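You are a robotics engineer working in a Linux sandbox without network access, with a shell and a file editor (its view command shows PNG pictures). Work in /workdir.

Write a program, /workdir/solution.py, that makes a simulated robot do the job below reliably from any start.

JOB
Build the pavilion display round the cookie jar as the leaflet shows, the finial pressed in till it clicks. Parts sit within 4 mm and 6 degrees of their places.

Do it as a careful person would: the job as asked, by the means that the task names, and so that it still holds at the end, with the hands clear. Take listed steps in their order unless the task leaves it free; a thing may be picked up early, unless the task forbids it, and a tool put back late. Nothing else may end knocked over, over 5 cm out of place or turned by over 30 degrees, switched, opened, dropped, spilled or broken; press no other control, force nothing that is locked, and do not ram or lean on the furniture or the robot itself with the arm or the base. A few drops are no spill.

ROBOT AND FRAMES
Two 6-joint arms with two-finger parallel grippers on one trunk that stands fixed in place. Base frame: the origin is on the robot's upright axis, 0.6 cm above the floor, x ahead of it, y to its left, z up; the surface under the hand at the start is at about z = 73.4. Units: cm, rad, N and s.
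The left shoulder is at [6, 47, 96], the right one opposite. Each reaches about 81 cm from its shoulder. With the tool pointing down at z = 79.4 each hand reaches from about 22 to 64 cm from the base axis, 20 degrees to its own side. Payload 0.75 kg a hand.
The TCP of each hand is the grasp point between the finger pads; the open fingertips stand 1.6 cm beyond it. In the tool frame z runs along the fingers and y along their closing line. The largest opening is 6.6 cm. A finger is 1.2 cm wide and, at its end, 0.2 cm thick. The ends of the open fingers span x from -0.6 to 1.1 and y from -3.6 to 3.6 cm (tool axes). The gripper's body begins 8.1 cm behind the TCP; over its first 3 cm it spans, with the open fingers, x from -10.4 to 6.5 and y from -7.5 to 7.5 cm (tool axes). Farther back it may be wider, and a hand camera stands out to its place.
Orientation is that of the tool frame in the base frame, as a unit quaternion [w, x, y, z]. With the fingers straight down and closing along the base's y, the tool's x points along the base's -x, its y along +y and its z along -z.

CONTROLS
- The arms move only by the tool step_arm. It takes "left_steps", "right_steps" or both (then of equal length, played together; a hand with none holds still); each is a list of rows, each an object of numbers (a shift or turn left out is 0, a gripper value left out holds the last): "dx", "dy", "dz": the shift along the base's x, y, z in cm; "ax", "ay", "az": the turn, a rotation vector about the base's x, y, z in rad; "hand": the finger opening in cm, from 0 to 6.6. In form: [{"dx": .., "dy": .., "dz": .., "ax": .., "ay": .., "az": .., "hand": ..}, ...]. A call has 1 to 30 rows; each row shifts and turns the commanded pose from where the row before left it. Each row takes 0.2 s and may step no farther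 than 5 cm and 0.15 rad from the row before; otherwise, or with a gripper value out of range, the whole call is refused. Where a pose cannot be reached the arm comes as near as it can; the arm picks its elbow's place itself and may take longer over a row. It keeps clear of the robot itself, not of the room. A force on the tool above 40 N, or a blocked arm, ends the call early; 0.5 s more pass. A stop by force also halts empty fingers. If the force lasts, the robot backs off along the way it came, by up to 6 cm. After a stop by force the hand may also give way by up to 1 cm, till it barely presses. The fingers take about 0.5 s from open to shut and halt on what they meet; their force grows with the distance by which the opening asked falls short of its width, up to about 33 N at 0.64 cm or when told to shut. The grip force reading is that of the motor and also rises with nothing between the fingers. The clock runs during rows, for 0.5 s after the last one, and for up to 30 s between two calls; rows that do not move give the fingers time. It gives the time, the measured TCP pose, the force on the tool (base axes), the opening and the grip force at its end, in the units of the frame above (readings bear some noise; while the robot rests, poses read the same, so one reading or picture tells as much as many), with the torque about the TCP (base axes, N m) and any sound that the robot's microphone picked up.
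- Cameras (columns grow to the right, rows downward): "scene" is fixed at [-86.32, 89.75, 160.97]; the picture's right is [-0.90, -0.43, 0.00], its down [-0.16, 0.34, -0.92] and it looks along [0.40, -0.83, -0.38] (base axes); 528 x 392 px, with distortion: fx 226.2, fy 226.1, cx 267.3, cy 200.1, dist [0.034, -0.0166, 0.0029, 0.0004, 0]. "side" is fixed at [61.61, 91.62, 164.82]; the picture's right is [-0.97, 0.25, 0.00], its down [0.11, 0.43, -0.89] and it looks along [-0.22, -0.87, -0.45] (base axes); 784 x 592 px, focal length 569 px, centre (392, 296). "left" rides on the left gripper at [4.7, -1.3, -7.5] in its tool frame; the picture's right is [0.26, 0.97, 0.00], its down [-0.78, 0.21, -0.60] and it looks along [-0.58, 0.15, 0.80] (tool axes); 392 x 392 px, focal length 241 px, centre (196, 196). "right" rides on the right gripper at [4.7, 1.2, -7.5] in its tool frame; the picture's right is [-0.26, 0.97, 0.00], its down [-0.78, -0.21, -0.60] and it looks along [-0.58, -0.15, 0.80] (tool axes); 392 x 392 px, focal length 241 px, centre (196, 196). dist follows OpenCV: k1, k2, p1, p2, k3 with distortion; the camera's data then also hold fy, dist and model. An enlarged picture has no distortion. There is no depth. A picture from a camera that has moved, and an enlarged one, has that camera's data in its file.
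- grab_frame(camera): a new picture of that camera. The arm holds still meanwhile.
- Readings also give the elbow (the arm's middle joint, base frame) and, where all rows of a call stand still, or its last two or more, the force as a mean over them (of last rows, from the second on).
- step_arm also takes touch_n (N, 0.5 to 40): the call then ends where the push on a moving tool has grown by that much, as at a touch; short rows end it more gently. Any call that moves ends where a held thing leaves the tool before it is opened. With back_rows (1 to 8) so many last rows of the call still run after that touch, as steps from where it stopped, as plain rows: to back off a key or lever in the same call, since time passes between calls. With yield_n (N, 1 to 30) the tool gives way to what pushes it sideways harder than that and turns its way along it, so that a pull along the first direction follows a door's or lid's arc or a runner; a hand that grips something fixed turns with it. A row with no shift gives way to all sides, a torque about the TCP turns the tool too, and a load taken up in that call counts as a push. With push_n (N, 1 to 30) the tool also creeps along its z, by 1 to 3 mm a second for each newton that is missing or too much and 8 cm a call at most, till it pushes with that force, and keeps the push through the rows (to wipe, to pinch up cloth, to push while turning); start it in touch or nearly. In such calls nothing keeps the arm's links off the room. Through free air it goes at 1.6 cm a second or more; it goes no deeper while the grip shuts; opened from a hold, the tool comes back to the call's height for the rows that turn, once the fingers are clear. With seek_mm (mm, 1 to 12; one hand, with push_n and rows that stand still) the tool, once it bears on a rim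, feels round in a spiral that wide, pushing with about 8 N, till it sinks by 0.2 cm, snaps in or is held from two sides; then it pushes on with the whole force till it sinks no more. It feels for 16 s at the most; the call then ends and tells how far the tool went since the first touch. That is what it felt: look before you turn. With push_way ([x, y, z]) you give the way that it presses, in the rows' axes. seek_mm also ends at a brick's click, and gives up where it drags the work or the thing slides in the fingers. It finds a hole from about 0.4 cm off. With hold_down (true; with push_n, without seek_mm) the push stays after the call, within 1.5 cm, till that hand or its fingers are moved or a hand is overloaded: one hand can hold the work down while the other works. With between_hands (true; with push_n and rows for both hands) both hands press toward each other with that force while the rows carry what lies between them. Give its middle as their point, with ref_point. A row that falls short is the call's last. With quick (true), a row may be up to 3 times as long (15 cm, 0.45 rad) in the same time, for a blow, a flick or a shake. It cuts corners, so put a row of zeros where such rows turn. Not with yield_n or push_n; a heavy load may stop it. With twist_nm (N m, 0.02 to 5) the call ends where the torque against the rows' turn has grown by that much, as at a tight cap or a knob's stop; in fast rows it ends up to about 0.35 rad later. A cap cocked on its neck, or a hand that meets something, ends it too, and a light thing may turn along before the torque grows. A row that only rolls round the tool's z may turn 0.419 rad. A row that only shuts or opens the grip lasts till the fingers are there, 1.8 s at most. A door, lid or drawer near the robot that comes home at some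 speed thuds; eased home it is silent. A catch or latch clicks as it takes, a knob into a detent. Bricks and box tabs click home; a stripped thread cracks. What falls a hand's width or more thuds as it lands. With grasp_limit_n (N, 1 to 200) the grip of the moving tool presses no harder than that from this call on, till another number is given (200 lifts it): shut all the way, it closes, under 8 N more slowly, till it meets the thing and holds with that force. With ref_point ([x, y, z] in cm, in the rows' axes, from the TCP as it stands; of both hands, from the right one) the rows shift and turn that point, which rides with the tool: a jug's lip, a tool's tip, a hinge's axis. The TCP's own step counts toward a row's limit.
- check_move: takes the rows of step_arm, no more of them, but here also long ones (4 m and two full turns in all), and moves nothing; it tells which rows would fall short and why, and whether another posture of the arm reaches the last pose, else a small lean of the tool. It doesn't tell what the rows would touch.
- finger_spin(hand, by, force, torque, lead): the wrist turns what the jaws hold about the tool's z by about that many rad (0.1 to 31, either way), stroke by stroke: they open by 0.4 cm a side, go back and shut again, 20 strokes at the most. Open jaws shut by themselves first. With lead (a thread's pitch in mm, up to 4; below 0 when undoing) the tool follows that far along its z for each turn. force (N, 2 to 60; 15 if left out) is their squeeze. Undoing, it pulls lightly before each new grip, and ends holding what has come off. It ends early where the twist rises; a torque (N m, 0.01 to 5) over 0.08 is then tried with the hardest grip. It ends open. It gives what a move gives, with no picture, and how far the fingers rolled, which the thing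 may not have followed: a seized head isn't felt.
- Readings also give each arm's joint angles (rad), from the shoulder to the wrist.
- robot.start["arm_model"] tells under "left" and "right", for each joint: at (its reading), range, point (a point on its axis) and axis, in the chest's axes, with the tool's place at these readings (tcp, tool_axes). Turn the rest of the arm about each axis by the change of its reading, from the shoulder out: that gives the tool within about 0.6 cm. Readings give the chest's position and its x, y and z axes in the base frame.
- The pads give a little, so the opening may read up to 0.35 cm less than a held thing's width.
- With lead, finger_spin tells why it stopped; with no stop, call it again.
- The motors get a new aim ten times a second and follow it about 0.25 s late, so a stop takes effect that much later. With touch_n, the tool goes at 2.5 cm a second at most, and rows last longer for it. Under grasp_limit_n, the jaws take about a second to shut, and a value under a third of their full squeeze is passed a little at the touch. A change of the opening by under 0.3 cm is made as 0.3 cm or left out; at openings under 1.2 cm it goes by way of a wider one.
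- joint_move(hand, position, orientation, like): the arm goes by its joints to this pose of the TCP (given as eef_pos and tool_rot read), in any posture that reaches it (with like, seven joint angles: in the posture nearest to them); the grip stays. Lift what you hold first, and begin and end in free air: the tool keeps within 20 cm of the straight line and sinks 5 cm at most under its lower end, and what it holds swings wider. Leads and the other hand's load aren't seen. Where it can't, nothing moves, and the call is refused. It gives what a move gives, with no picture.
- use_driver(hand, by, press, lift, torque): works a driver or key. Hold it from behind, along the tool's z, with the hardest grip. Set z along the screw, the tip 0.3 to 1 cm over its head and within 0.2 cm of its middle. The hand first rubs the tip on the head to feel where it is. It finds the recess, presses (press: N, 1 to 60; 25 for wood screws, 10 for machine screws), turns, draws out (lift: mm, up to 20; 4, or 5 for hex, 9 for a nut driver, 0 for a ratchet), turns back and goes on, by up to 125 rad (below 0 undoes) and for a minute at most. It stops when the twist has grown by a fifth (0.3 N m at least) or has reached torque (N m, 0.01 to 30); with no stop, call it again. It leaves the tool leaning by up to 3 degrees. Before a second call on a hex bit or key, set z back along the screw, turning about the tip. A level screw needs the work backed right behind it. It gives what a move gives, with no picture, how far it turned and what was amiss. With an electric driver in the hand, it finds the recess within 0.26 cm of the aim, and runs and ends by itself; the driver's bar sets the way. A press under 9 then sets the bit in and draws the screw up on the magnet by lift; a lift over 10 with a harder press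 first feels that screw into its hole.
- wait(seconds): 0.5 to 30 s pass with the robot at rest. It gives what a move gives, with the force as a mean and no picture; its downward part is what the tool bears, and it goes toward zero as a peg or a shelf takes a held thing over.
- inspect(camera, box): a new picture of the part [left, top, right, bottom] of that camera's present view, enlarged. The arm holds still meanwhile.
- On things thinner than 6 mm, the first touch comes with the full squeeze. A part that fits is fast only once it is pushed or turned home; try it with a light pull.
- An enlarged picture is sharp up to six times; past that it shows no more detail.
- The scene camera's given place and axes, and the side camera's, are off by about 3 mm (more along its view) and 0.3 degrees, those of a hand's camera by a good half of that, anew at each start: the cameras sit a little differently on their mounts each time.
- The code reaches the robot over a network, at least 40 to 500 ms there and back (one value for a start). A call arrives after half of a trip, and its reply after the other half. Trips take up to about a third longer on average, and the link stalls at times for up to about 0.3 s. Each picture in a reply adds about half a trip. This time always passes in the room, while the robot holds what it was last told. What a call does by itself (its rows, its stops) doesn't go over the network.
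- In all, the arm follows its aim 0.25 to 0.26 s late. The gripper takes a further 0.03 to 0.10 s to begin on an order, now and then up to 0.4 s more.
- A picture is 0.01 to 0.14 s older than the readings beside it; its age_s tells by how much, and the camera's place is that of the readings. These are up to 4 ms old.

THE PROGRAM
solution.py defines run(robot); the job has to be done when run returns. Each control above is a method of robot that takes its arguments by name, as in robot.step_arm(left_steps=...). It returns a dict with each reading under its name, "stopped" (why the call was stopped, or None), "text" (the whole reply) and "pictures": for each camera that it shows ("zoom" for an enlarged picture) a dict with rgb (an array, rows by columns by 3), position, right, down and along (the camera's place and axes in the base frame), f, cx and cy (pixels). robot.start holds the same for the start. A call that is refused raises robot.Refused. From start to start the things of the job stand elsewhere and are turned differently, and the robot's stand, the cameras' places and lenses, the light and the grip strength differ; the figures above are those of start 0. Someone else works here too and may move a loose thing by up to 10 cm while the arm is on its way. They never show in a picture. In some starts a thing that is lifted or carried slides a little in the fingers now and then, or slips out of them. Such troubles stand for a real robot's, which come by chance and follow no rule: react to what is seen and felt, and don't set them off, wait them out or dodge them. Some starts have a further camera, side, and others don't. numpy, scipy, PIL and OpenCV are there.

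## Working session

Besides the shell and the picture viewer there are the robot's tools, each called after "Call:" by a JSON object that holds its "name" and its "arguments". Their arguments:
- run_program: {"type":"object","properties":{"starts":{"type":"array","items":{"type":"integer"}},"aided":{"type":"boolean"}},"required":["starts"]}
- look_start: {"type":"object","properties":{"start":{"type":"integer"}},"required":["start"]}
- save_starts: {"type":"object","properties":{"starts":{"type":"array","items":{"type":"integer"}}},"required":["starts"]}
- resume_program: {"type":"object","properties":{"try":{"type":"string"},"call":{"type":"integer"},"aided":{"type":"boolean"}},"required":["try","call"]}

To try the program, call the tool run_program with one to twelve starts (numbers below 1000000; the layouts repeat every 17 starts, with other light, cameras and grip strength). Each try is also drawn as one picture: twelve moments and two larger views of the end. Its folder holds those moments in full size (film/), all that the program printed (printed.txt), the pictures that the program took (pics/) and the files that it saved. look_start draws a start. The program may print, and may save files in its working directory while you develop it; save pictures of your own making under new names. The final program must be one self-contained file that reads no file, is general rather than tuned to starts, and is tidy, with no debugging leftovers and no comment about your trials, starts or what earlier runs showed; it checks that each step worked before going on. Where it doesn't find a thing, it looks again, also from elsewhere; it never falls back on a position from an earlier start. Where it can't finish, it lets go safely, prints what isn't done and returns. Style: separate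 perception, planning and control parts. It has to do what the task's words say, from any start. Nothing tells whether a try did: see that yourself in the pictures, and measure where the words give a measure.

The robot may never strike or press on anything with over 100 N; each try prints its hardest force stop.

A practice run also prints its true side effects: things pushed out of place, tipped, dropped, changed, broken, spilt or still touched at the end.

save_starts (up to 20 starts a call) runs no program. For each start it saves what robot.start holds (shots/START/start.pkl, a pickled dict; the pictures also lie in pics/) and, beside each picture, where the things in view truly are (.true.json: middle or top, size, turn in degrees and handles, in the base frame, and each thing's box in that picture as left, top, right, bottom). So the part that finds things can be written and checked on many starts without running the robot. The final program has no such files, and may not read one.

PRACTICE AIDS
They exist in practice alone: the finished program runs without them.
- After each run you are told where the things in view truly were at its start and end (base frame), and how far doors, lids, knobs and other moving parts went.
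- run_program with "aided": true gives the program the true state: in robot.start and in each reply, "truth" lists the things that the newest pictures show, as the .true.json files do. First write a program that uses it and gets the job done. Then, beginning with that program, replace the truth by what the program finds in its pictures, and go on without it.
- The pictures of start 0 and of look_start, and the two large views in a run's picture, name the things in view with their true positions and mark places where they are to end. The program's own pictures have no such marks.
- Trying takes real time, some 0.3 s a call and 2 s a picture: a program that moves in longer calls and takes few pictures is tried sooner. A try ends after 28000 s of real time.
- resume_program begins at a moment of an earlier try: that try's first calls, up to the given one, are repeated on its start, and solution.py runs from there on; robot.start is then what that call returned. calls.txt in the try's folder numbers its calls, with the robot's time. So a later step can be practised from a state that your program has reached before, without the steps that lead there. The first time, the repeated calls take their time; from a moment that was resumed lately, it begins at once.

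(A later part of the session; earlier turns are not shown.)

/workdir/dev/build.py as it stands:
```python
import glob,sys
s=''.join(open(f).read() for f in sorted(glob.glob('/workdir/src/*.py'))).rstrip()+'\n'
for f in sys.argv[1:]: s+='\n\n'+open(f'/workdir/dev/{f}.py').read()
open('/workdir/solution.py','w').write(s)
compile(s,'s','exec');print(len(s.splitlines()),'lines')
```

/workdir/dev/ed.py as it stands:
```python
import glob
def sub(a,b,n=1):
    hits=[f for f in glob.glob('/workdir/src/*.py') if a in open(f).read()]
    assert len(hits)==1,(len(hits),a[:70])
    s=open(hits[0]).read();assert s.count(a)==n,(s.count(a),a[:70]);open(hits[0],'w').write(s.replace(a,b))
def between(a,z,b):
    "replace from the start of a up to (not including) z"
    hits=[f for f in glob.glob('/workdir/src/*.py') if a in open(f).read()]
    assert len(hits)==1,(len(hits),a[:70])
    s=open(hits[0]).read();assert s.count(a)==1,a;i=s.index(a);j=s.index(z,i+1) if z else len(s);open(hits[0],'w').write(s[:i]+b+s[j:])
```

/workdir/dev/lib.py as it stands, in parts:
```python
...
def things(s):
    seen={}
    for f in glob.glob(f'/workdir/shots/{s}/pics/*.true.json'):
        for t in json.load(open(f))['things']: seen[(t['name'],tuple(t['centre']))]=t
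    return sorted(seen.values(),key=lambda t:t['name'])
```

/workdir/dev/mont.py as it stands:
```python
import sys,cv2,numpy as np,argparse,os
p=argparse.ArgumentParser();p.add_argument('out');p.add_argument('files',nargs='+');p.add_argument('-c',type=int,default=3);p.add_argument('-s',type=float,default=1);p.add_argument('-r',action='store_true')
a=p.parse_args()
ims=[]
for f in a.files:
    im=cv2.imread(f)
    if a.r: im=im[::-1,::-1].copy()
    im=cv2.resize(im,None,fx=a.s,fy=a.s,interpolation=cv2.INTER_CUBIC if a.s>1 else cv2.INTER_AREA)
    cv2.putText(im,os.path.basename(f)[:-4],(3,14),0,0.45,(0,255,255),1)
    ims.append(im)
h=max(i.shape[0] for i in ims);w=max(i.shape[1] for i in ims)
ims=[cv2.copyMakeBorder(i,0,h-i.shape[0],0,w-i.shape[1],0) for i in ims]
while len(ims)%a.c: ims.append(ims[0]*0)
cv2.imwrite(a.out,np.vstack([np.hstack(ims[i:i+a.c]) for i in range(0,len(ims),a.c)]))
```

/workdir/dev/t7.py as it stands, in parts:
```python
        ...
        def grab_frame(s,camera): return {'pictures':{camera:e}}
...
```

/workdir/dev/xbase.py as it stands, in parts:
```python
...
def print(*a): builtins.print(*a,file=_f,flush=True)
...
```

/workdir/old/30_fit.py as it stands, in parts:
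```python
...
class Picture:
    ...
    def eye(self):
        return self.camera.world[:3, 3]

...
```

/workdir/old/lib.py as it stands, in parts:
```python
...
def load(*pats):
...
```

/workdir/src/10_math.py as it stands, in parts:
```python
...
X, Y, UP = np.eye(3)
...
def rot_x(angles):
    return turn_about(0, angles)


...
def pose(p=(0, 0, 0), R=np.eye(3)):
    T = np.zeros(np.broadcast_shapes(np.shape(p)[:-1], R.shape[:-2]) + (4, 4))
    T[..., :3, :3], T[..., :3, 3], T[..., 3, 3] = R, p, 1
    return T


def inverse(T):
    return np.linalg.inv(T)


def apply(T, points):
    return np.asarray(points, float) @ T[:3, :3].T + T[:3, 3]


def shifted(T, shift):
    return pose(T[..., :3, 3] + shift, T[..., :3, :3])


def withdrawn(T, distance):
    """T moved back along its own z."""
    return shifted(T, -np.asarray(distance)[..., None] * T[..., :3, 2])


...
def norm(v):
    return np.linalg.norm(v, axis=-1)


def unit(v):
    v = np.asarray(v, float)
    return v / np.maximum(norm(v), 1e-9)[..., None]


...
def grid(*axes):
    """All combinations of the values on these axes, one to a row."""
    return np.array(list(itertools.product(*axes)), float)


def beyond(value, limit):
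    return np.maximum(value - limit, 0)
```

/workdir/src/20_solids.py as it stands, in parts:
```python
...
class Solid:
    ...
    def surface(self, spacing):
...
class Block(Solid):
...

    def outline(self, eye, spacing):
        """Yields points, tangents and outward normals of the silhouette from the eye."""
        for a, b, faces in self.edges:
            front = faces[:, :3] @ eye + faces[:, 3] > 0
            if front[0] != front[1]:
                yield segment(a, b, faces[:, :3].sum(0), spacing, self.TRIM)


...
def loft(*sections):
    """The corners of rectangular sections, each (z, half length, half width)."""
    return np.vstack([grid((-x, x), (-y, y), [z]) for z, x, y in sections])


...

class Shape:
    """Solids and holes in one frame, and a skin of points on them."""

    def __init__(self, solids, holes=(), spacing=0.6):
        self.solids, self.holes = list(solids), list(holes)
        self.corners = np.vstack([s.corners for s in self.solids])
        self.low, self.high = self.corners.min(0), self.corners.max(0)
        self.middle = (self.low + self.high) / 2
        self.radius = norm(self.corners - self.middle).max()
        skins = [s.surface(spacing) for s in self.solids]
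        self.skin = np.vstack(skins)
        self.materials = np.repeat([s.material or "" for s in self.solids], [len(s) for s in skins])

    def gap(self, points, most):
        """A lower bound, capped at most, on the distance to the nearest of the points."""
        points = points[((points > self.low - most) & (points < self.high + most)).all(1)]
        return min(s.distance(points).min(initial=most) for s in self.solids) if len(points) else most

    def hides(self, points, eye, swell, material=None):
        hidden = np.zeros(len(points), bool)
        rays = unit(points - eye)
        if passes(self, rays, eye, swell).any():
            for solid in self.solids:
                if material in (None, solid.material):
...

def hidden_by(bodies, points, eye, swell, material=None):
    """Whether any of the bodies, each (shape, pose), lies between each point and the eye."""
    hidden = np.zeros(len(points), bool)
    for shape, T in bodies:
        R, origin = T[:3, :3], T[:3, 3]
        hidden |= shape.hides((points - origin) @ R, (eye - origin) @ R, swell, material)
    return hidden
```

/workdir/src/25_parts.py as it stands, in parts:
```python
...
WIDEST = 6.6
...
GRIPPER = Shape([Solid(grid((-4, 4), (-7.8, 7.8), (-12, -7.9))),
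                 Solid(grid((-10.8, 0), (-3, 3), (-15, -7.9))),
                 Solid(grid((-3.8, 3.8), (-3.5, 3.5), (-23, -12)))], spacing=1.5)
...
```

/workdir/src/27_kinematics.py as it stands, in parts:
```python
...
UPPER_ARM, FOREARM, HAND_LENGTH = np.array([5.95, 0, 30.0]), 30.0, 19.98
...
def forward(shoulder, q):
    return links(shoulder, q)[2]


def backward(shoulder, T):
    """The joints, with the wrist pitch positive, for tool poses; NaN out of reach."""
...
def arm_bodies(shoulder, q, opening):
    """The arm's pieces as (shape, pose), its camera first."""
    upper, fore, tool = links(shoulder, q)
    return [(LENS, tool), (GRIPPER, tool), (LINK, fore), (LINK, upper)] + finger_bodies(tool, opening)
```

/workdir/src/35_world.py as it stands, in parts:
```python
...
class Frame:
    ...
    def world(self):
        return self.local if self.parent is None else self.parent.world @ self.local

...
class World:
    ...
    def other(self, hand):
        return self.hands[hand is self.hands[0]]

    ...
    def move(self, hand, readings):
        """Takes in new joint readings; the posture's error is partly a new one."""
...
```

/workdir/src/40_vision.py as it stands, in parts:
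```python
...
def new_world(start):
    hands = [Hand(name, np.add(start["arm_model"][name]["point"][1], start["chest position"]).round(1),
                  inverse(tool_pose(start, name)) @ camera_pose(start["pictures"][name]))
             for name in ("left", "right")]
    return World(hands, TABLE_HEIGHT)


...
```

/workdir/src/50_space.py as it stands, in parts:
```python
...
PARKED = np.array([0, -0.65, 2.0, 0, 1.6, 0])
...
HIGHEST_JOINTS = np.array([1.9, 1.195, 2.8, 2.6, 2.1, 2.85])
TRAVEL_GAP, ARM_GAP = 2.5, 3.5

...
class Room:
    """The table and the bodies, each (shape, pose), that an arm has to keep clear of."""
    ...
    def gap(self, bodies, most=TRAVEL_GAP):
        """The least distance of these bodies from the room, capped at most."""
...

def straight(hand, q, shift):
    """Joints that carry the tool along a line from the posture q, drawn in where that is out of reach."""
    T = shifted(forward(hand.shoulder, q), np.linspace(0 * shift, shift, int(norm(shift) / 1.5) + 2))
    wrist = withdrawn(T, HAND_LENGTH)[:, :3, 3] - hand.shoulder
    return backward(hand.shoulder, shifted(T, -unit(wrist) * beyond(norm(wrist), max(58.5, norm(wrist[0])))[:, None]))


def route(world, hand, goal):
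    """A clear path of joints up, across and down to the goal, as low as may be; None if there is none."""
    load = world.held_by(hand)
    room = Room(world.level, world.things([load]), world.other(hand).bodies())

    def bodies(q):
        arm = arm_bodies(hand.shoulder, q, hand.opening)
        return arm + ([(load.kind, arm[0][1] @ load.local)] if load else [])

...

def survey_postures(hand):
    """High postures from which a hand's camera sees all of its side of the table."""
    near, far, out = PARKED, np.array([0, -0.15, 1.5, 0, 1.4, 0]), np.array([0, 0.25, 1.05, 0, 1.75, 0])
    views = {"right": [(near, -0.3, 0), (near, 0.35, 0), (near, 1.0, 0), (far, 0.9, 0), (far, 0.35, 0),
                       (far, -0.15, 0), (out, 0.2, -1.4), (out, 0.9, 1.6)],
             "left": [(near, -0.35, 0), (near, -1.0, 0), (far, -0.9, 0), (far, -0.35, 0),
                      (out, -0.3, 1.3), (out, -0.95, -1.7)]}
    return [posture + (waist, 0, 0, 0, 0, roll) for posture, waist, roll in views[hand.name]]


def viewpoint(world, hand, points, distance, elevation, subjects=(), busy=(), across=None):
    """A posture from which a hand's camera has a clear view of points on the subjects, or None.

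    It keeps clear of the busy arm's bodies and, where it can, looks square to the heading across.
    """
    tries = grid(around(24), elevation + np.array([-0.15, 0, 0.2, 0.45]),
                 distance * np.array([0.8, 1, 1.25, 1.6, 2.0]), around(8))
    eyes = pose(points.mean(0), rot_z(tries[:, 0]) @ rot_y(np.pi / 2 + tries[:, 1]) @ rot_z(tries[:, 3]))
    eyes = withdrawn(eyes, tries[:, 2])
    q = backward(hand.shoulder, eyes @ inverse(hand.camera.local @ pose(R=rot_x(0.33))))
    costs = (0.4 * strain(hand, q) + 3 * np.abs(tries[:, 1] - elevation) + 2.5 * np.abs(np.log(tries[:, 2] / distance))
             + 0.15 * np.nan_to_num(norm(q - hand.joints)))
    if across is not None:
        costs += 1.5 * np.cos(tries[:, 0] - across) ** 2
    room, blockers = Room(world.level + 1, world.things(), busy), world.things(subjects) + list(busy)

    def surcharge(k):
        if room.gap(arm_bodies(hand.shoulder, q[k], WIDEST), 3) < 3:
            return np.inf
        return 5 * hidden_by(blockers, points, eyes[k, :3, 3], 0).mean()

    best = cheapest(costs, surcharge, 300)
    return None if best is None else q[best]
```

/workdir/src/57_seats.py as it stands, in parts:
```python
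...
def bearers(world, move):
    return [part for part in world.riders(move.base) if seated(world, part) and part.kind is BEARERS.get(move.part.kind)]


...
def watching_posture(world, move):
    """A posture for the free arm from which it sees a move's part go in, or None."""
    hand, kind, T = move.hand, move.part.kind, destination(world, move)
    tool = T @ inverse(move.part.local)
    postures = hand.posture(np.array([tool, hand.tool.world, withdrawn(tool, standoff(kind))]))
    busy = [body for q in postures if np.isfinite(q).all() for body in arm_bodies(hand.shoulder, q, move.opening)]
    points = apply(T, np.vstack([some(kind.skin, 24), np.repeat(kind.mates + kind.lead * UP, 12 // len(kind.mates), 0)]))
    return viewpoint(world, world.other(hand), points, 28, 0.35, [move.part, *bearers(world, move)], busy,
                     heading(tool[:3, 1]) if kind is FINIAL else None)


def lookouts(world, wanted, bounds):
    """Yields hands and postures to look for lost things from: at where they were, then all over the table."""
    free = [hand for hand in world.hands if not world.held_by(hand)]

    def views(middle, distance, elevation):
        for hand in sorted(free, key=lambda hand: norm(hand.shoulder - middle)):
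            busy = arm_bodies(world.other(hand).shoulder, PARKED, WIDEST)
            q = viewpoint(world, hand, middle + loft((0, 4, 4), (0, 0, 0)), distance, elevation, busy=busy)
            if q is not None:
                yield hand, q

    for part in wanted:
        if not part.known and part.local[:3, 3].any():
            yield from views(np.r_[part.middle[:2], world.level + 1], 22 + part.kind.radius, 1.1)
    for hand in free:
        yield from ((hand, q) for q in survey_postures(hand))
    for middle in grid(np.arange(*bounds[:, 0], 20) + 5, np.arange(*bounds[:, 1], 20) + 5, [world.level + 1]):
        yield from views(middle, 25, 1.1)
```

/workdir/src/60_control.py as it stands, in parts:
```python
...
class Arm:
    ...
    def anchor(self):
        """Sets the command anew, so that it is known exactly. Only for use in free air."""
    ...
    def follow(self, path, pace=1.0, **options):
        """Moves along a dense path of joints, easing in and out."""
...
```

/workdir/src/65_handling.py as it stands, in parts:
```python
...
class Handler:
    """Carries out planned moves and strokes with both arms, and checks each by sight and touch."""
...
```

```bash
cd /workdir && cut -c1-330 runs/011_start4/out.txt; cut -c1-330 runs/011_start13/out.txt | tail -32
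```

```text
[11]   see #8nospot:holder67/22 #8nospot:finial42/53
[16]   see #13nospot:plinth56/62 #13nospot:leafle62/44 #13SPOT:wide78/41(-0.4,15.8,3.1) #13nospot:holder53/50 #13SPOT:jar74/34(3.4,7.2,1.9) #13SPOT:long0100/32(7.6,2.3,1.9) #13SPOT:long182/46(7.8,2.7,2.1) #13SPOT:short082/50(6.6,3.7,1.6) #13nospot:short162/56 #13nospot:finial40/48
[21]   see #18l jar=100/4.48(2.5,3.9,-0.9) long0=100w/1.31(8.2,2.0,-0.9) long1=79/0.64(6.7,-0.0,-0.9) short0?80w #18nospot:plinth41/59 #18nospot:leafle11/27 #18nospot:holder33/22 #18SPOT:short189/56(5.8,3.0,0.8) #18nospot:finial32/44
[23]   see #23l long0?51w long1?5 short0?0
[28]   see #25l wide!17w jar!2w long0?50w long1!0w short0!6w short1!2w #25nospot:plinth27/72 #25nospot:leafle58/31 #25nospot:wide30/65 #25nospot:steep36/66 #25nospot:holder47/39 #25SPOT:jar82/22(4.4,43.8,0.4) #25SPOT:long186/32(1.4,6.6,0.7) #25SPOT:short077/36(-0.1,9.0,0.5) #25nospot:finial50/40
[31]   see #30l jar!3w long1?30w short0!0w #30nospot:holder95/31 #30nospot:jar62/22 #30SPOT:short097/56(4.7,1.8,0.7) #30nospot:short1100/21 #30nospot:finial39/59
[34]   see #34SPOT:plinth98/51(-0.8,2.0,0.5) #34nospot:leafle9/35 #34SPOT:wide100/84(1.3,1.4,0.4) #34nospot:steep100/27
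[39]   see #36r plinth=99/0.82(0.2,0.2,0.5) wide=94 #36nospot:leafle17/42 #36SPOT:steep97/52(-0.0,0.4,0.5) #36nospot:jar59/16 #36nospot:short119/25 #36SPOT:finial100/61(-0.3,0.3,0.5)
[41]   see #41r plinth=98/0.21(0.0,0.9,0.5) steep=100 long0!19w long1!35w short0?53w finial=81 #41nospot:leafle0/37 #41nospot:holder68/38 #41SPOT:jar100/34(-0.4,0.5,0.4) #41nospot:long071/39 #41nospot:long171/39 #41SPOT:short190/54(-0.4,0.8,0.4)
[43]   see #43r short0!2w short1=96/0.42(-0.2,0.5,0.4) #43nospot:holder100/33 #43SPOT:long078/52(-0.1,0.8,0.4) #43nospot:long167/48 #43SPOT:short0100/56(-0.5,0.5,0.4)
[45]   see #45r plinth=100/0.20(0.1,0.5,0.6) long0=94 short1=100 #45nospot:leafle23/21 #45nospot:long179/21
[47]   see #47r plinth=92 wide=100/0.16(0.4,0.5,0.4) #47nospot:leafle11/63 #47nospot:holder45/17
[49]   see #49r plinth=100 long0=90 short0=82 short1=98 finial=97 #49nospot:leafle23/26 #49nospot:holder91/13 #49nospot:long166/50
[51]   see #51r plinth=99 wide=90 steep=95 jar=95 long0=78 short1=96 finial=92 #51nospot:leafle19/16 #51nospot:long196/27
[52] SURVEYED 73.86 [array([-0.1,  0.1,  0.4,  2.9, -1.3,  2.4]), array([ 0.8, -0.1, -0.2, -1. , -0. ,  4.4])] lost ['leafle', 'holder', 'post0', 'post1', 'post2', 'post3', 'long1']
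[52] SEARCH ['leafle', 'holder', 'long1']
[54]   see #54l long0?38 #54nospot:holder25/43 #54SPOT:long191/52(1.0,2.6,0.3)
[56]   see #56r long0=100 long1=75/3.85(-0.4,0.3,0.1) short0=100/0.19(2.3,-1.1,0.1) short1=100
[58]   see #58nospot:holder72/21
[60]   see #60l plinth!31w wide?32w jar=97/2.33(1.1,-1.4,-0.1) long0!65w long1=72/0.60(-0.0,-0.1,-0.1) short0!65w short1=88w/2.00(2.8,-3.2,-0.1) finial?56 #60nospot:plinth54/58 #60nospot:leafle14/15 #60nospot:holder65/50 #60SPOT:long0100/21(5.5,-3.5,-0.1) #60nospot:short067/56
[62]   see #62l long0=83/0.92(5.1,-3.2,-0.1) long1=65w short1=81/1.35(2.6,-2.9,-0.2) finial=91/1.18(0.8,-0.7,-0.2) #62nospot:plinth59/31 #62nospot:holder40/26 #62SPOT:short093/56(2.5,-1.4,-0.2)
[64]   see #64l long0!57w long1=100/1.37(-0.8,0.4,-0.3) #64nospot:holder36/40 #64nospot:long097/19
[69]   see #66l steep?29w long1=89/1.40(-0.7,0.4,-0.2) short0=91w/3.06(-0.5,0.7,-0.3) short1!14w finial!20w #66nospot:plinth32/25 #66nospot:leafle59/28 #66nospot:holder34/21 #66SPOT:long091/32(-1.8,1.5,-0.3) #66SPOT:short190/36(-1.4,0.8,-0.3) #66nospot:finial36/33
[71]   see #71l long1=78/1.01(-0.5,0.3,-0.3) short0=96w/1.23(0.7,-0.2,-0.2) #71nospot:holder99/29
[76]   see #73r wide=96/0.18(-0.4,-0.8,-0.2) steep=100/0.15(0.1,-0.6,-0.3) #73nospot:plinth50/79 #73nospot:leafle18/38 #73nospot:finial31/50
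[81]   see #78r wide=93/0.15(-0.5,-0.8,-0.2) steep=98 jar=100 long0!46w short1?6 #78SPOT:plinth100/102(0.3,-1.2,-0.1) #78nospot:leafle16/41 #78nospot:holder40/13 #78nospot:long066/47 #78SPOT:finial99/61(0.6,-0.6,-0.2)
[83]   see #83r plinth=100/0.17(0.3,-1.2,-0.1) steep=96 jar=100 long1?52w short0!69w short1!69w finial=85 #83nospot:leafle0/38 #83nospot:holder74/46 #83SPOT:short092/36(1.1,-1.3,-0.2) #83SPOT:short186/41(1.8,-1.0,-0.2)
[85]   see #85r long1?50w short0=97 short1=97 #85nospot:holder97/34 #85nospot:long070/52
[87]   see #87r plinth=100 long1?59w short0=100 #87nospot:leafle13/24 #87SPOT:long089/52(1.1,-1.6,-0.2)
[89]   see #89r plinth=99 wide=100 long0=99 #89nospot:leafle8/51 #89nospot:holder48/19
[91]   see #91r plinth=100/0.22(0.3,-1.2,-0.0) jar=100 long0=94 long1?48w short0=98 short1=100 finial=96 #91nospot:leafle57/37 #91nospot:holder38/13
[93]   see #93r plinth=100 wide=96 steep=100 jar=97 long0=72 long1=73w short0=96 finial=96 #93nospot:leafle25/17
[95]   see #95r wide=100/0.35(-0.5,-0.8,-0.1)
[97]   see #97r wide=100/0.30(-0.5,-0.8,0.1) steep=99/0.23(0.1,-0.6,-0.0)
[99]   see #99r plinth=94 steep=100 finial=97
[101]   see #101l plinth=75/0.99(0.3,-1.2,0.1) wide=88w/2.34(-2.7,0.2,-0.0) steep=100w/1.99(-1.7,0.1,-0.1) jar=100w/1.78(-1.1,-0.8,-0.1) long0?52 short0=100w/1.70(-0.5,-1.1,0.0) finial=85w/1.78(-1.2,-0.2,-0.0) #101nospot:holder17/36
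[104]   see #104r jar?8 long1?27w short0=100w/1.52(0.9,-1.5,0.0)
[106]   see #106l plinth=100w/1.51(-1.2,-0.8,0.2) wide=100/0.44(-2.6,-0.0,0.1) steep=97/0.19(-1.7,0.1,-0.0) jar=99/0.24(-1.0,-0.8,-0.0) long0=73/0.54(0.9,-1.4,-0.0) long1?36 short0=97/0.90(0.2,-1.0,0.0) finial=95 #106nospot:holder95/36
[108]   see #108l long1=89/0.71(-0.8,0.5,-0.0) short1=91w/1.85(0.0,0.3,-0.0) #108nospot:holder73/67
[111]   see #111r long1?56w short1=89w/1.61(1.2,-0.7,-0.0) #111SPOT:holder97/100(1.0,-0.5,-0.0)
[113]   see #113r wide?55w #113nospot:leafle12/26
[115]   see #115r plinth=100w/1.03(0.2,-1.0,0.1) wide?49w #115nospot:leafle0/28
[117]   see #117r plinth=99 jar?9 long0=92/0.19(0.8,-1.3,0.0) short0=100w/0.67(0.9,-1.1,0.0) #117nospot:leafle7/42
[120]   see #120l plinth=100/0.92(0.2,-0.8,0.1) steep=62/0.37(-1.4,0.2,-0.1) jar=97w/0.94(0.3,-0.5,-0.1) long0=86/0.30(0.8,-1.2,0.0) long1=70w short0=96 short1=93/0.16(1.1,-0.6,-0.0) finial=82w/1.21(0.3,-0.1,-0.1) #120nospot:leafle15/21
[123]   see #123r jar=100/0.33(0.3,-0.6,-0.1) long0=89/0.24(0.8,-1.1,-0.0) short0=100
[125]   see #125l long0=99/0.82(0.7,-1.1,-0.0) long1=76/0.46(-0.8,0.5,-0.1) short0=100w/0.47(0.3,-0.7,-0.0)
[127]   see #127l holder?31 long1=88/0.35(-0.8,0.5,-0.0) short0=100/0.38(0.2,-0.6,0.0) short1=100w/0.75(0.5,-0.2,-0.0)
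[130]   see #130r long0=93/0.18(0.7,-1.1,0.0) long1?63w short0=100w/0.55(0.7,-0.9,0.0)
[132]   see #132nospot:leafle60/35
[134]   see #134r plinth?46 #134nospot:leafle62/40
[136] Traceback (most recent call last):
  File "solution.py", line 2051, in run
    try: _run(tap)
         ~~~~^^^^^
  File "solution.py", line 1945, in run
    Builder(robot).build()
    ~~~~~~~~~~~~~~~~~~~~^^
  File "solution.py", line 1882, in build
    self.persist(self.site_plinth)
    ~~~~~~~~~~~~^^^^^^^^^^^^^^^^^^
  File "solution.py", line 1891, in persist
    self.find_lost()
    ~~~~~~~~~~~~~~^^
  File "solution.py", line 1901, in find_lost
    self.handler.search(lost, self.bounds)
    ~~~~~~~~~~~~~~~~~~~^^^^^^^^^^^^^^^^^^^
  File "solution.py", line 1991, in f
    r=o(s,*a,**k)
  File "solution.py", line 1709, in search
    self.vision.review(self.vision.shoot(hand))
    ~~~~~~~~~~~~~~~~~~^^^^^^^^^^^^^^^^^^^^^^^^^
  File "solution.py", line 1991, in f
    r=o(s,*a,**k)
  File "solution.py", line 1097, in review
    self.spot(part, picture)
    ~~~~~~~~~^^^^^^^^^^^^^^^
  File "solution.py", line 1991, in f
    r=o(s,*a,**k)
  File "solution.py", line 1060, in spot
    trials.append((*self._try(part, T, closeups.get(tuple(middle), picture)), T))
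                    ~~~~~~~~~^^^^^^^^^^^^^^^^^^^^^^^^^^^^^^^^^^^^^^^^^^^^^^^
  File "solution.py", line 1077, in _try
    fit = Fit(picture, kind, start, inverse(inverse(cov) + sideways) + self.SEARCH, others)
  File "solution.py", line 1991, in f
    r=o(s,*a,**k)
  File "solution.py", line 652, in __init__
    self.scan = Scan(picture, shape, self.pose, others)
                ~~~~^^^^^^^^^^^^^^^^^^^^^^^^^^^^^^^^^^^
  File "solution.py", line 584, in __init__
    points, tangents, normals, materials, runs = shape.outline(inverse(T)[:3, 3], spacing)
                                                 ~~~~~~~~~~~~~^^^^^^^^^^^^^^^^^^^^^^^^^^^^
  File "solution.py", line 306, in outline
    shown = ~self.hides(columns[0], eye, -0.01)
             ~~~~~~~~~~^^^^^^^^^^^^^^^^^^^^^^^^
  File "solution.py", line 290, in hides
    rays = unit(points - eye)
                ~~~~~~~^~~~~
ValueError: operands could not be broadcast together with shapes (0,) (3,) 

[136]   see #136r plinth=88/0.19(0.1,-0.7,0.1)
[136] END t=237 real=167 cpu=33
[78] SET jar right cost 0.0 lean 0.00>0.00 open 6.6 at [ 52.07 -35.83  79.32] to plinth [-0.   0.   2.2] t=134 real=81 cpu=14
[79]   see #79r jar=97/0.11(-0.2,-0.4,0.2)
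[83]   see #83l plinth=76/0.34(-0.1,-0.3,0.3) leafle=91/0.98 wide=81/0.23(-0.3,-0.3,0.2) jar=92/0.12(-0.1,-0.2,0.2) long0=73 long1=84 finial=96
[85]   see #85l plinth=86 jar=98/0.04(-0.1,-0.3,0.2) #84r plinth=96 jar=99/0.02(-0.1,-0.2,0.1)
[85]   misfit [-0.37 -0.52  2.49] inhand [ 0.04 -0.    0.    0.01 -0.    0.  ]
[86]     settle True 1 [-0.21 -0.15 -0.16]
[88]     glide True 2 [-0.15 -0.15 -0.21] [-5.9 -5.6  1.2]
[90]   see #90l plinth=84 jar=98/0.14(0.0,-0.3,0.1) #89r plinth=98 jar=98/0.03(-0.0,-0.3,0.1)
[90]   misfit [-0.15 -0.06  1.25] inhand [ 0.04  0.   -0.    0.01 -0.    0.  ]
[94]     settle True 4 [-0.08 -0.   -0.  ]
[97]     glide True 3 [ 0.06 -0.    0.03] [-5.2 -4.4  3. ]
[99]   see #99l plinth=78 jar=97/0.00(-0.0,-0.3,0.2) #98r plinth=95 jar=99/0.02(-0.0,-0.3,0.2)
[99]   misfit [ 0.07 -0.01  0.42] inhand [ 0.04 -0.   -0.01  0.01 -0.    0.  ]
[101]     glide True 2 [-0.07 -0.05  0.02] [-4.2 -2.2  6.9]
[101]   letgo [-0.08 -0.05 -0.23]
[110]     glide True 7 [-0.06  0.02 -0.02] [-0.5  0.2 -7.1]
[112]   see #112l jar=100 #111r jar=100 #112l jar=100/0.17(-0.0,-0.3,0.3) #111r jar=100
[112]   DONE [-0.04  0.04 -0.06 -0.   -0.   -0.  ]
[112] PICK post0 right cost 0.2 lean 0.15>0.15 open 3.8 at [ 42.48 -91.09  83.39] to plinth [ 7.  -5.   2.8] t=179 real=116 cpu=16
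[115]   see #115r holder?3w post0!9 post1!8 post2?12 post3?1
[115] SETBACK the post is not where it was
[115] PICK post0 right cost 0.2 lean 0.15>0.15 open 3.8 at [ 42.48 -91.09  83.39] to plinth [ 7.  -5.   2.8] t=188 real=121 cpu=17
[118]   see #118r holder?5w post0!9 post1!9 post2?19 post3?0
[118] SETBACK the post is not where it was
[118] PICK post0 right cost 0.2 lean 0.15>0.15 open 3.8 at [ 42.48 -91.09  83.39] to plinth [ 7.  -5.   2.8] t=193 real=124 cpu=18
[121]   see #121r holder?6w post0!9 post1!9 post2?13 post3?1
[121] SETBACK the post is not where it was
[121] PICK post0 right cost 0.2 lean 0.15>0.15 open 3.8 at [ 42.48 -91.09  83.39] to plinth [ 7.  -5.   2.8] t=198 real=128 cpu=19
[124]   see #124r holder?6w post0!6 post1!11 post2?12 post3?0
[124] SETBACK the post is not where it was
[124] HALT
[124] END t=202 real=131 cpu=19
```

View /workdir/runs/011_start4/film.png

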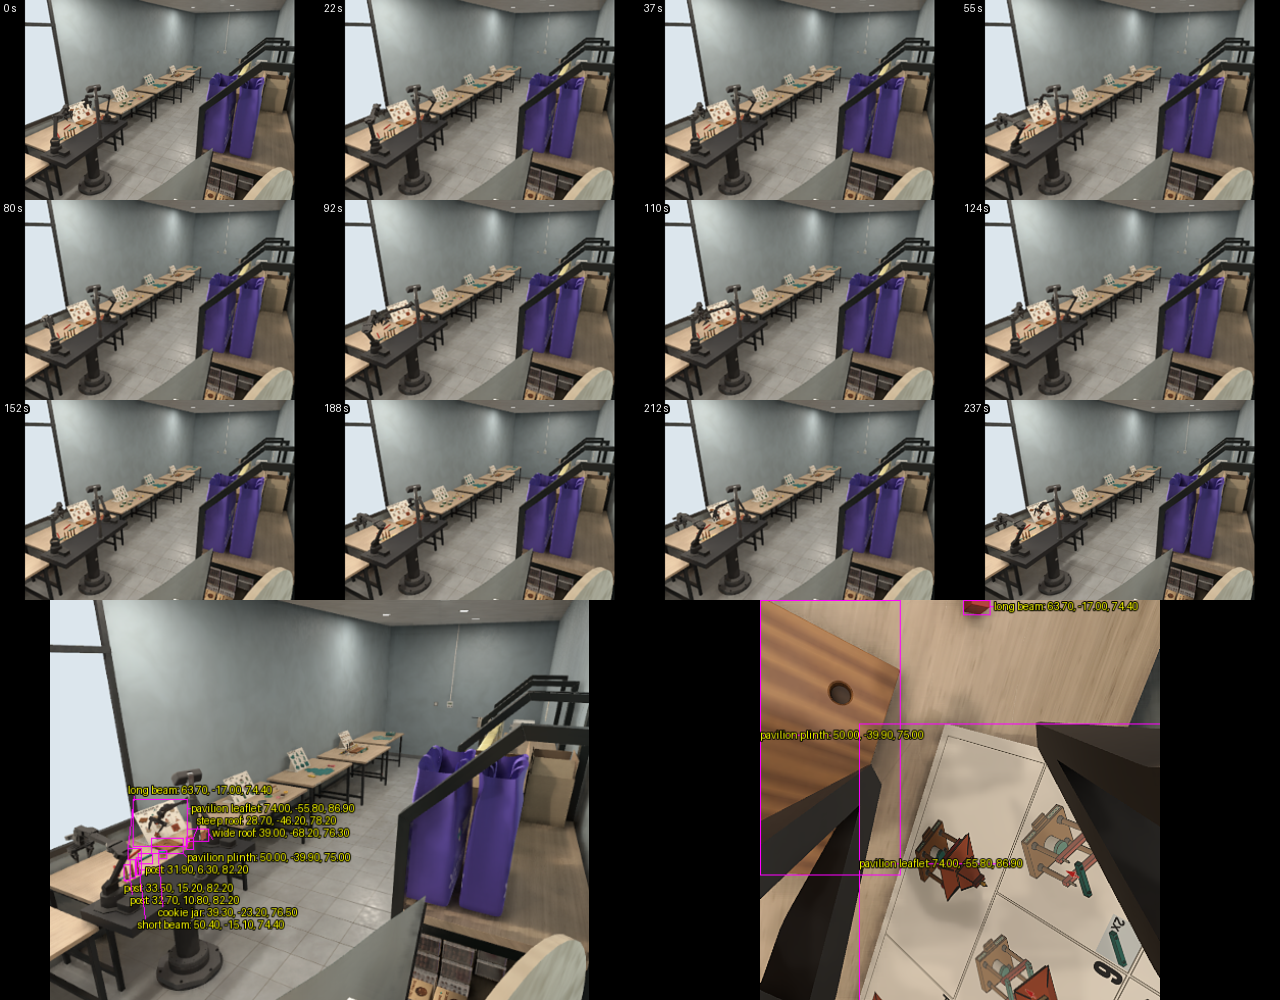

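```bash
cd /workdir && ls runs/011_start4/pics | grep png | head -40 | tr '\n' ' '; python dev/mont.py pics/m.png $(ls runs/011_start4/pics/0[0-5]*_{left,right}.png | sort | sed -n 3,16p) -c 5 -s 1; python -c "
import cv2,glob;print(cv2.imread(glob.glob('runs/011_start4/pics/*zoom*.png')[0]).shape)"
```

```text
000_left.png 000_right.png 000_scene.png 000_side.png 009_left.png 010_zoom.png 011_zoom.png 012_zoom.png 015_left.png 016_zoom.png 017_zoom.png 018_zoom.png 020_left.png 021_zoom.png 023_zoom.png 024_zoom.png 026_left.png 029_left.png 030_zoom.png 031_zoom.png 032_zoom.png 035_left.png 036_zoom.png 040_right.png 043_right.png 044_zoom.png 045_zoom.png 046_zoom.png 048_right.png 051_right.png 053_right.png 056_right.png 058_right.png 061_right.png 065_left.png 068_right.png 070_left.png 073_left.png 075_left.png 078_left.png (392, 392, 3)
```

View /workdir/pics/m.png

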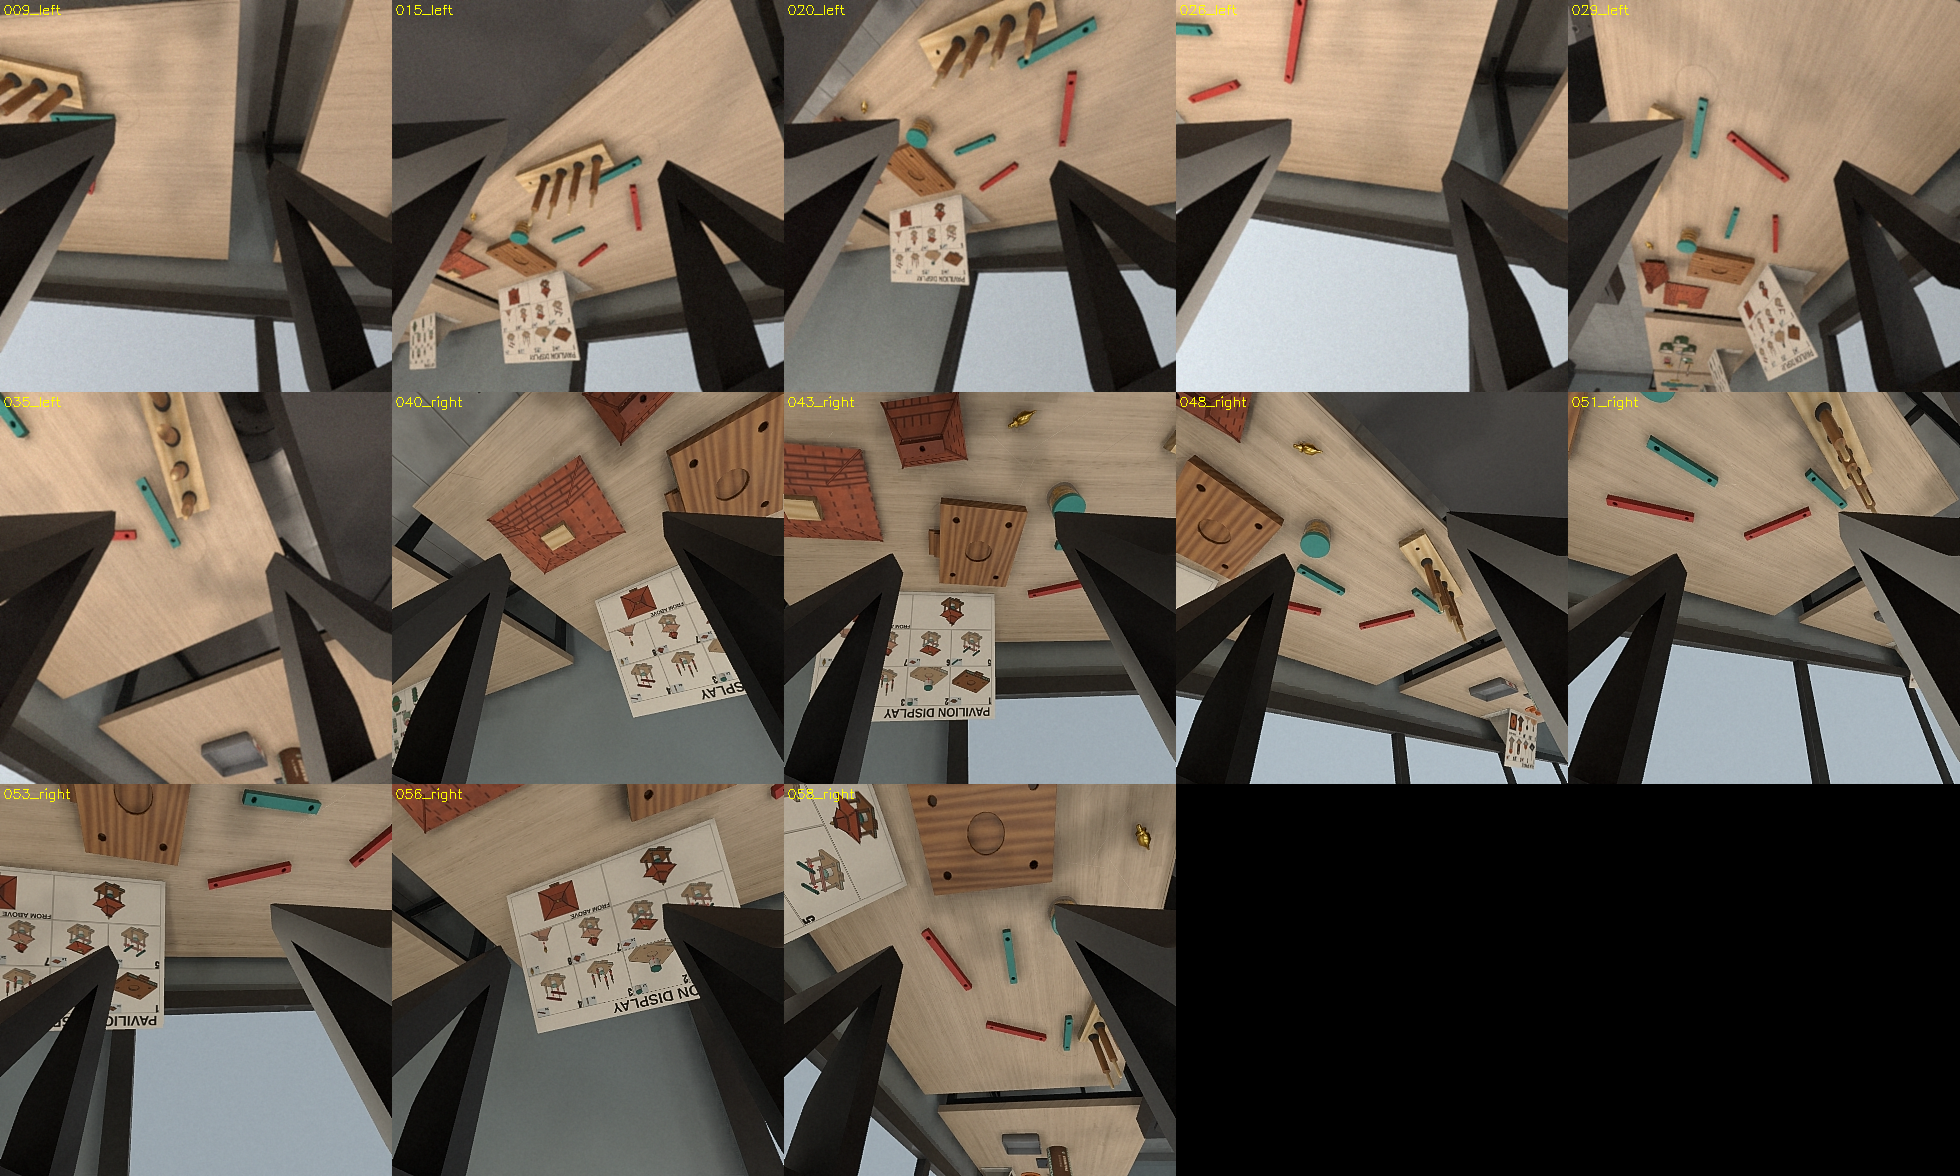

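```bash
cd /workdir/dev && python - <<'EOF'
from ed import *
between('class Shape:','    def gap(self, points, most)','''class Shape:
    """Solids and holes in one frame, and a skin of points on them."""

    def __init__(self, solids, holes=(), spacing=0.6):
        self.solids, self.holes = list(solids), list(holes)
        self._enclose(np.vstack([s.corners for s in self.solids]))
        skins = [s.surface(spacing) for s in self.solids]
        self.skin = np.vstack(skins)
        self.materials = np.repeat([s.material or "" for s in self.solids], [len(s) for s in skins])

    def _enclose(self, corners):
        self.corners, self.low, self.high = corners, corners.min(0), corners.max(0)
        self.middle = (self.low + self.high) / 2
        self.radius = norm(corners - self.middle).max()

''')
between('''    def outline(self, eye, spacing):
        """Points, tangents, normals, materials''','def hidden_by','''    def runs(self, eye, spacing):
        return [(*run, np.full(len(run[0]), feature.material))
                for feature in self.solids + self.holes if feature.material
                for run in feature.outline(eye, spacing)]

    def outline(self, eye, spacing):
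        """Points, tangents, normals, materials and edge numbers of what shows from the eye."""
        runs = [(*np.zeros((3, 0, 3)), np.full(0, ""))] + self.runs(eye, spacing)
        columns = [np.concatenate(c) for c in zip(*runs)]
        columns.append(np.repeat(np.arange(len(runs)), [len(run[0]) for run in runs]))
        shown = ~self.hides(columns[0], eye, -0.01)
        return [c[shown] for c in columns]


class Group(Shape):
    """Bodies, each (shape, pose), that are looked for as one."""

    def __init__(self, bodies):
        self.bodies = bodies
        self._enclose(np.vstack([apply(T, shape.corners) for shape, T in bodies]))
        self.skin = np.vstack([apply(T, shape.skin) for shape, T in bodies])
        self.materials = np.concatenate([shape.materials for shape, _ in bodies])

    def hides(self, points, eye, swell, material=None):
        return hidden_by(self.bodies, points, eye, swell, material)

    def runs(self, eye, spacing):
        return [(apply(T, points), tangents @ T[:3, :3].T, normals @ T[:3, :3].T, materials)
                for shape, T in self.bodies
                for points, tangents, normals, materials in shape.runs(apply(inverse(T), eye), spacing)]


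''')
between('def straight(hand','def route(','''def straight(hand, q, shift):
    """Joints that carry the tool along a line from the posture q, drawn in or tilted where they must be."""
    T = shifted(forward(hand.shoulder, q), np.linspace(0 * shift, shift, int(norm(shift) / 1.5) + 2))
    wrist = withdrawn(T, HAND_LENGTH)[:, :3, 3] - hand.shoulder
    path = backward(hand.shoulder, shifted(T, -unit(wrist) * beyond(norm(wrist), max(58.5, norm(wrist[0])))[:, None]))
    path[:, 4] = np.minimum(path[:, 4], max(q[4], HIGHEST_JOINTS[4] + hand.offsets[4]))
    return path


''')
between('def survey_postures','    """A posture from which','''def viewpoint(world, hand, points, distance, elevation, floor, busy, subjects=(), across=None):
''')
sub("It keeps clear of the busy arm's bodies and,","It stays above the floor and clear of the busy arm's bodies and,")
sub('Room(world.level + 1, world.things(), busy)','Room(world.level + floor, world.things(), busy)')
sub('0.35, [move.part, *bearers(world, move)], busy,','0.35, 1, busy, [move.part, *bearers(world, move)],')
between('def lookouts(',None,'''def lookout(world, hand, spot, elevation):
    """A posture, above all that may stand on the table, from which a hand's camera sees a spot on it."""
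    busy = arm_bodies(world.other(hand).shoulder, PARKED, WIDEST)
    return viewpoint(world, hand, np.r_[spot, world.level + 1][None], 45, elevation, TALLEST - 1, busy, world.parts)


''')
sub('TRAVEL_GAP, ARM_GAP = 2.5, 3.5','TRAVEL_GAP, ARM_GAP, TALLEST = 2.5, 3.5, 32')
EOF
cat > t9.py <<'EOF'
from lib import *
d=pickle.load(open(f'../shots/0/start.pkl','rb'));w=new_world(d)
for h in w.hands: w.move(h,PARKED)
S={1:[(42,-30,1.35),(42,-58,1.35),(84,-52,.75),(80,-28,.75),(62,-40,1.35),(62,-14,1.35),(38,-5,1.35)],0:[(40,5,1.35),(45,-15,1.0),(62,8,1.35),(62,28,1.35),(38,28,1.35)]}
for i in S:
    h=w.hands[i]
    for x,y,e in S[i]:
        t=time.time();q=lookout(w,h,(x,y),e)
        if q is None: print(x,y,None);continue
        w.move(h,q);c=h.camera.world[:3,3];print(x,y,q,c,np.arcsin(unit(c-[x,y,74])[2]),time.time()-t)
    w.move(h,PARKED)
EOF
python t9.py
```

```text
42 -30 None
42 -58 None
84 -52 None
80 -28 None
62 -40 None
62 -14 None
38 -5 None
40 5 None
45 -15 None
62 8 None
62 28 None
38 28 None
```

```bash
cd /workdir/dev && python - <<'EOF'
from ed import *
sub('''    q = backward(hand.shoulder, eyes @ inverse(hand.camera.local @ pose(R=rot_x(0.33))))
''','''    tools = eyes @ inverse(hand.camera.local @ pose(R=rot_x(0.33)))
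    q = backward(hand.shoulder, tools)
''')
sub('''    if across is not None:
''','''    lowest = (tools[:, 2, :3] @ np.vstack([GRIPPER.corners, loft((1.6, 1, 3.6))]).T).min(1) + tools[:, 2, 3]
    costs[lowest < world.level + floor] = np.inf
    if across is not None:
''')
sub('Room(world.level + floor, world.things(), busy)','Room(world.level, world.things(), busy)')
sub('0.35, 1, busy','0.35, 4, busy')
sub('TALLEST - 1','TALLEST')
EOF
python t9.py
```

```text
42 -30 [ 0.253 -0.035  1.468  0.211  1.765  0.266] [ 33.465 -34.928 118.908] 1.3547634928743228 0.006858348846435547
42 -58 [-0.243 -0.045  1.462  0.046  1.801  0.291] [ 35.031 -51.031 118.908] 1.3547634928743228 0.0052890777587890625
84 -52 [ 0.166  0.035  1.51  -0.227  1.135  0.216] [ 44.245 -41.348 113.342] 0.7628513530107206 0.004686832427978516
80 -28 [ 0.549  0.014  1.536 -0.284  1.161  0.346] [ 38.843 -28.    113.342] 0.762851353010721 0.004786014556884766
62 -40 [-0.032  0.298  1.069  0.316  1.566  1.275] [ 52.145 -40.    118.908] 1.3547634928743228 0.004868268966674805
62 -14 [0.421 0.356 1.044 0.192 1.247 2.502] [ 55.031 -20.969 118.908] 1.3547634928743235 0.0048868656158447266
38 -5 [0.84  0.093 1.355 0.23  1.395 1.586] [ 29.465  -9.928 118.908] 1.3547634928743228 0.005166530609130859
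40 5 [-0.719  0.211  1.192 -0.325  1.541 -1.234] [ 33.031  11.969 118.908] 1.3547634928743228 0.005051374435424805
45 -15 [-0.755  0.116  1.252 -0.471  1.333 -0.918] [ 29.804  11.32  122.333] 1.0094635182270755 0.004631757736206055
62 8 [-0.534  0.487  0.83  -0.13   1.309 -2.631] [ 55.031  14.969 118.908] 1.3547634928743228 0.005033969879150391
62 28 [-0.112  0.281  1.134 -0.38   1.412 -1.66 ] [ 53.465  32.928 118.908] 1.3547634928743228 0.005378246307373047
38 28 [-0.052  0.161  1.304 -0.486  1.784 -1.467] [ 44.969  34.969 118.908] 1.3547634928743228 0.005556583404541016
```

```bash
cd /workdir/dev && python - <<'EOF'
from ed import *
sub('def lookout(world','''# Stretches of the table that each hand looks over: a spot, and how steeply the camera looks down on it.
BEATS = {"right": [((42, -30), 1.35), ((42, -58), 1.35), ((86, -52), 0.75), ((84, -28), 0.75),
                   ((62, -40), 1.35), ((62, -14), 1.35), ((38, -5), 1.35)],
         "left": [((45, -15), 1.0), ((40, 5), 1.35), ((62, 8), 1.35), ((62, 28), 1.35), ((38, 28), 1.35)]}


def lookout(world''')
EOF
cat > y2.py <<'EOF'
import pickle
def run(robot):
    log=[];world=new_world(robot.start);H=Handler(robot,world)
    for hand, arm in H.arms.items():
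        arm.anchor()
        arm.follow(straight(hand, hand.joints, max(world.level + 36 - hand.world[2, 3], 1) * UP))
    for hand, arm in H.arms.items(): arm.follow(np.linspace(hand.joints, PARKED, 30))
    for hand in world.hands[::-1]:
        arm=H.arms[hand]
        for spot,e in BEATS[hand.name]:
            arm.follow(np.linspace(hand.joints,lookout(world,hand,spot,e),30))
            r=robot.grab_frame(camera=hand.name);d=r['pictures'][hand.name];big=np.zeros((1176,1176,3),np.uint8)
            for u,v in grid((0,130,260),(0,130,260)).astype(int).tolist():
                z=robot.inspect(camera=hand.name,box=[u,v,u+132,v+132])['pictures']['zoom'];s=3*d['f']/z['f']
                M=np.array([[s,0,3*d['cx']-.5-s*(z['cx']-.5)],[0,s,3*d['cy']-.5-s*(z['cy']-.5)]])
                cv2.warpAffine(z['rgb'],M,(1176,1176),big,cv2.INTER_CUBIC,cv2.BORDER_TRANSPARENT)
            log.append(dict(d,h=hand.name,q=[h.readings for h in world.hands],truth=r.get('truth'),big=cv2.imencode('.jpg',big[...,::-1],[1,98,7,0x111111])[1]))
        arm.follow(np.linspace(hand.joints,PARKED,30))
    pickle.dump(dict(start=robot.start,log=log),open('log.pkl','wb'))
EOF
python build.py y2
```

```text
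1976 lines
```

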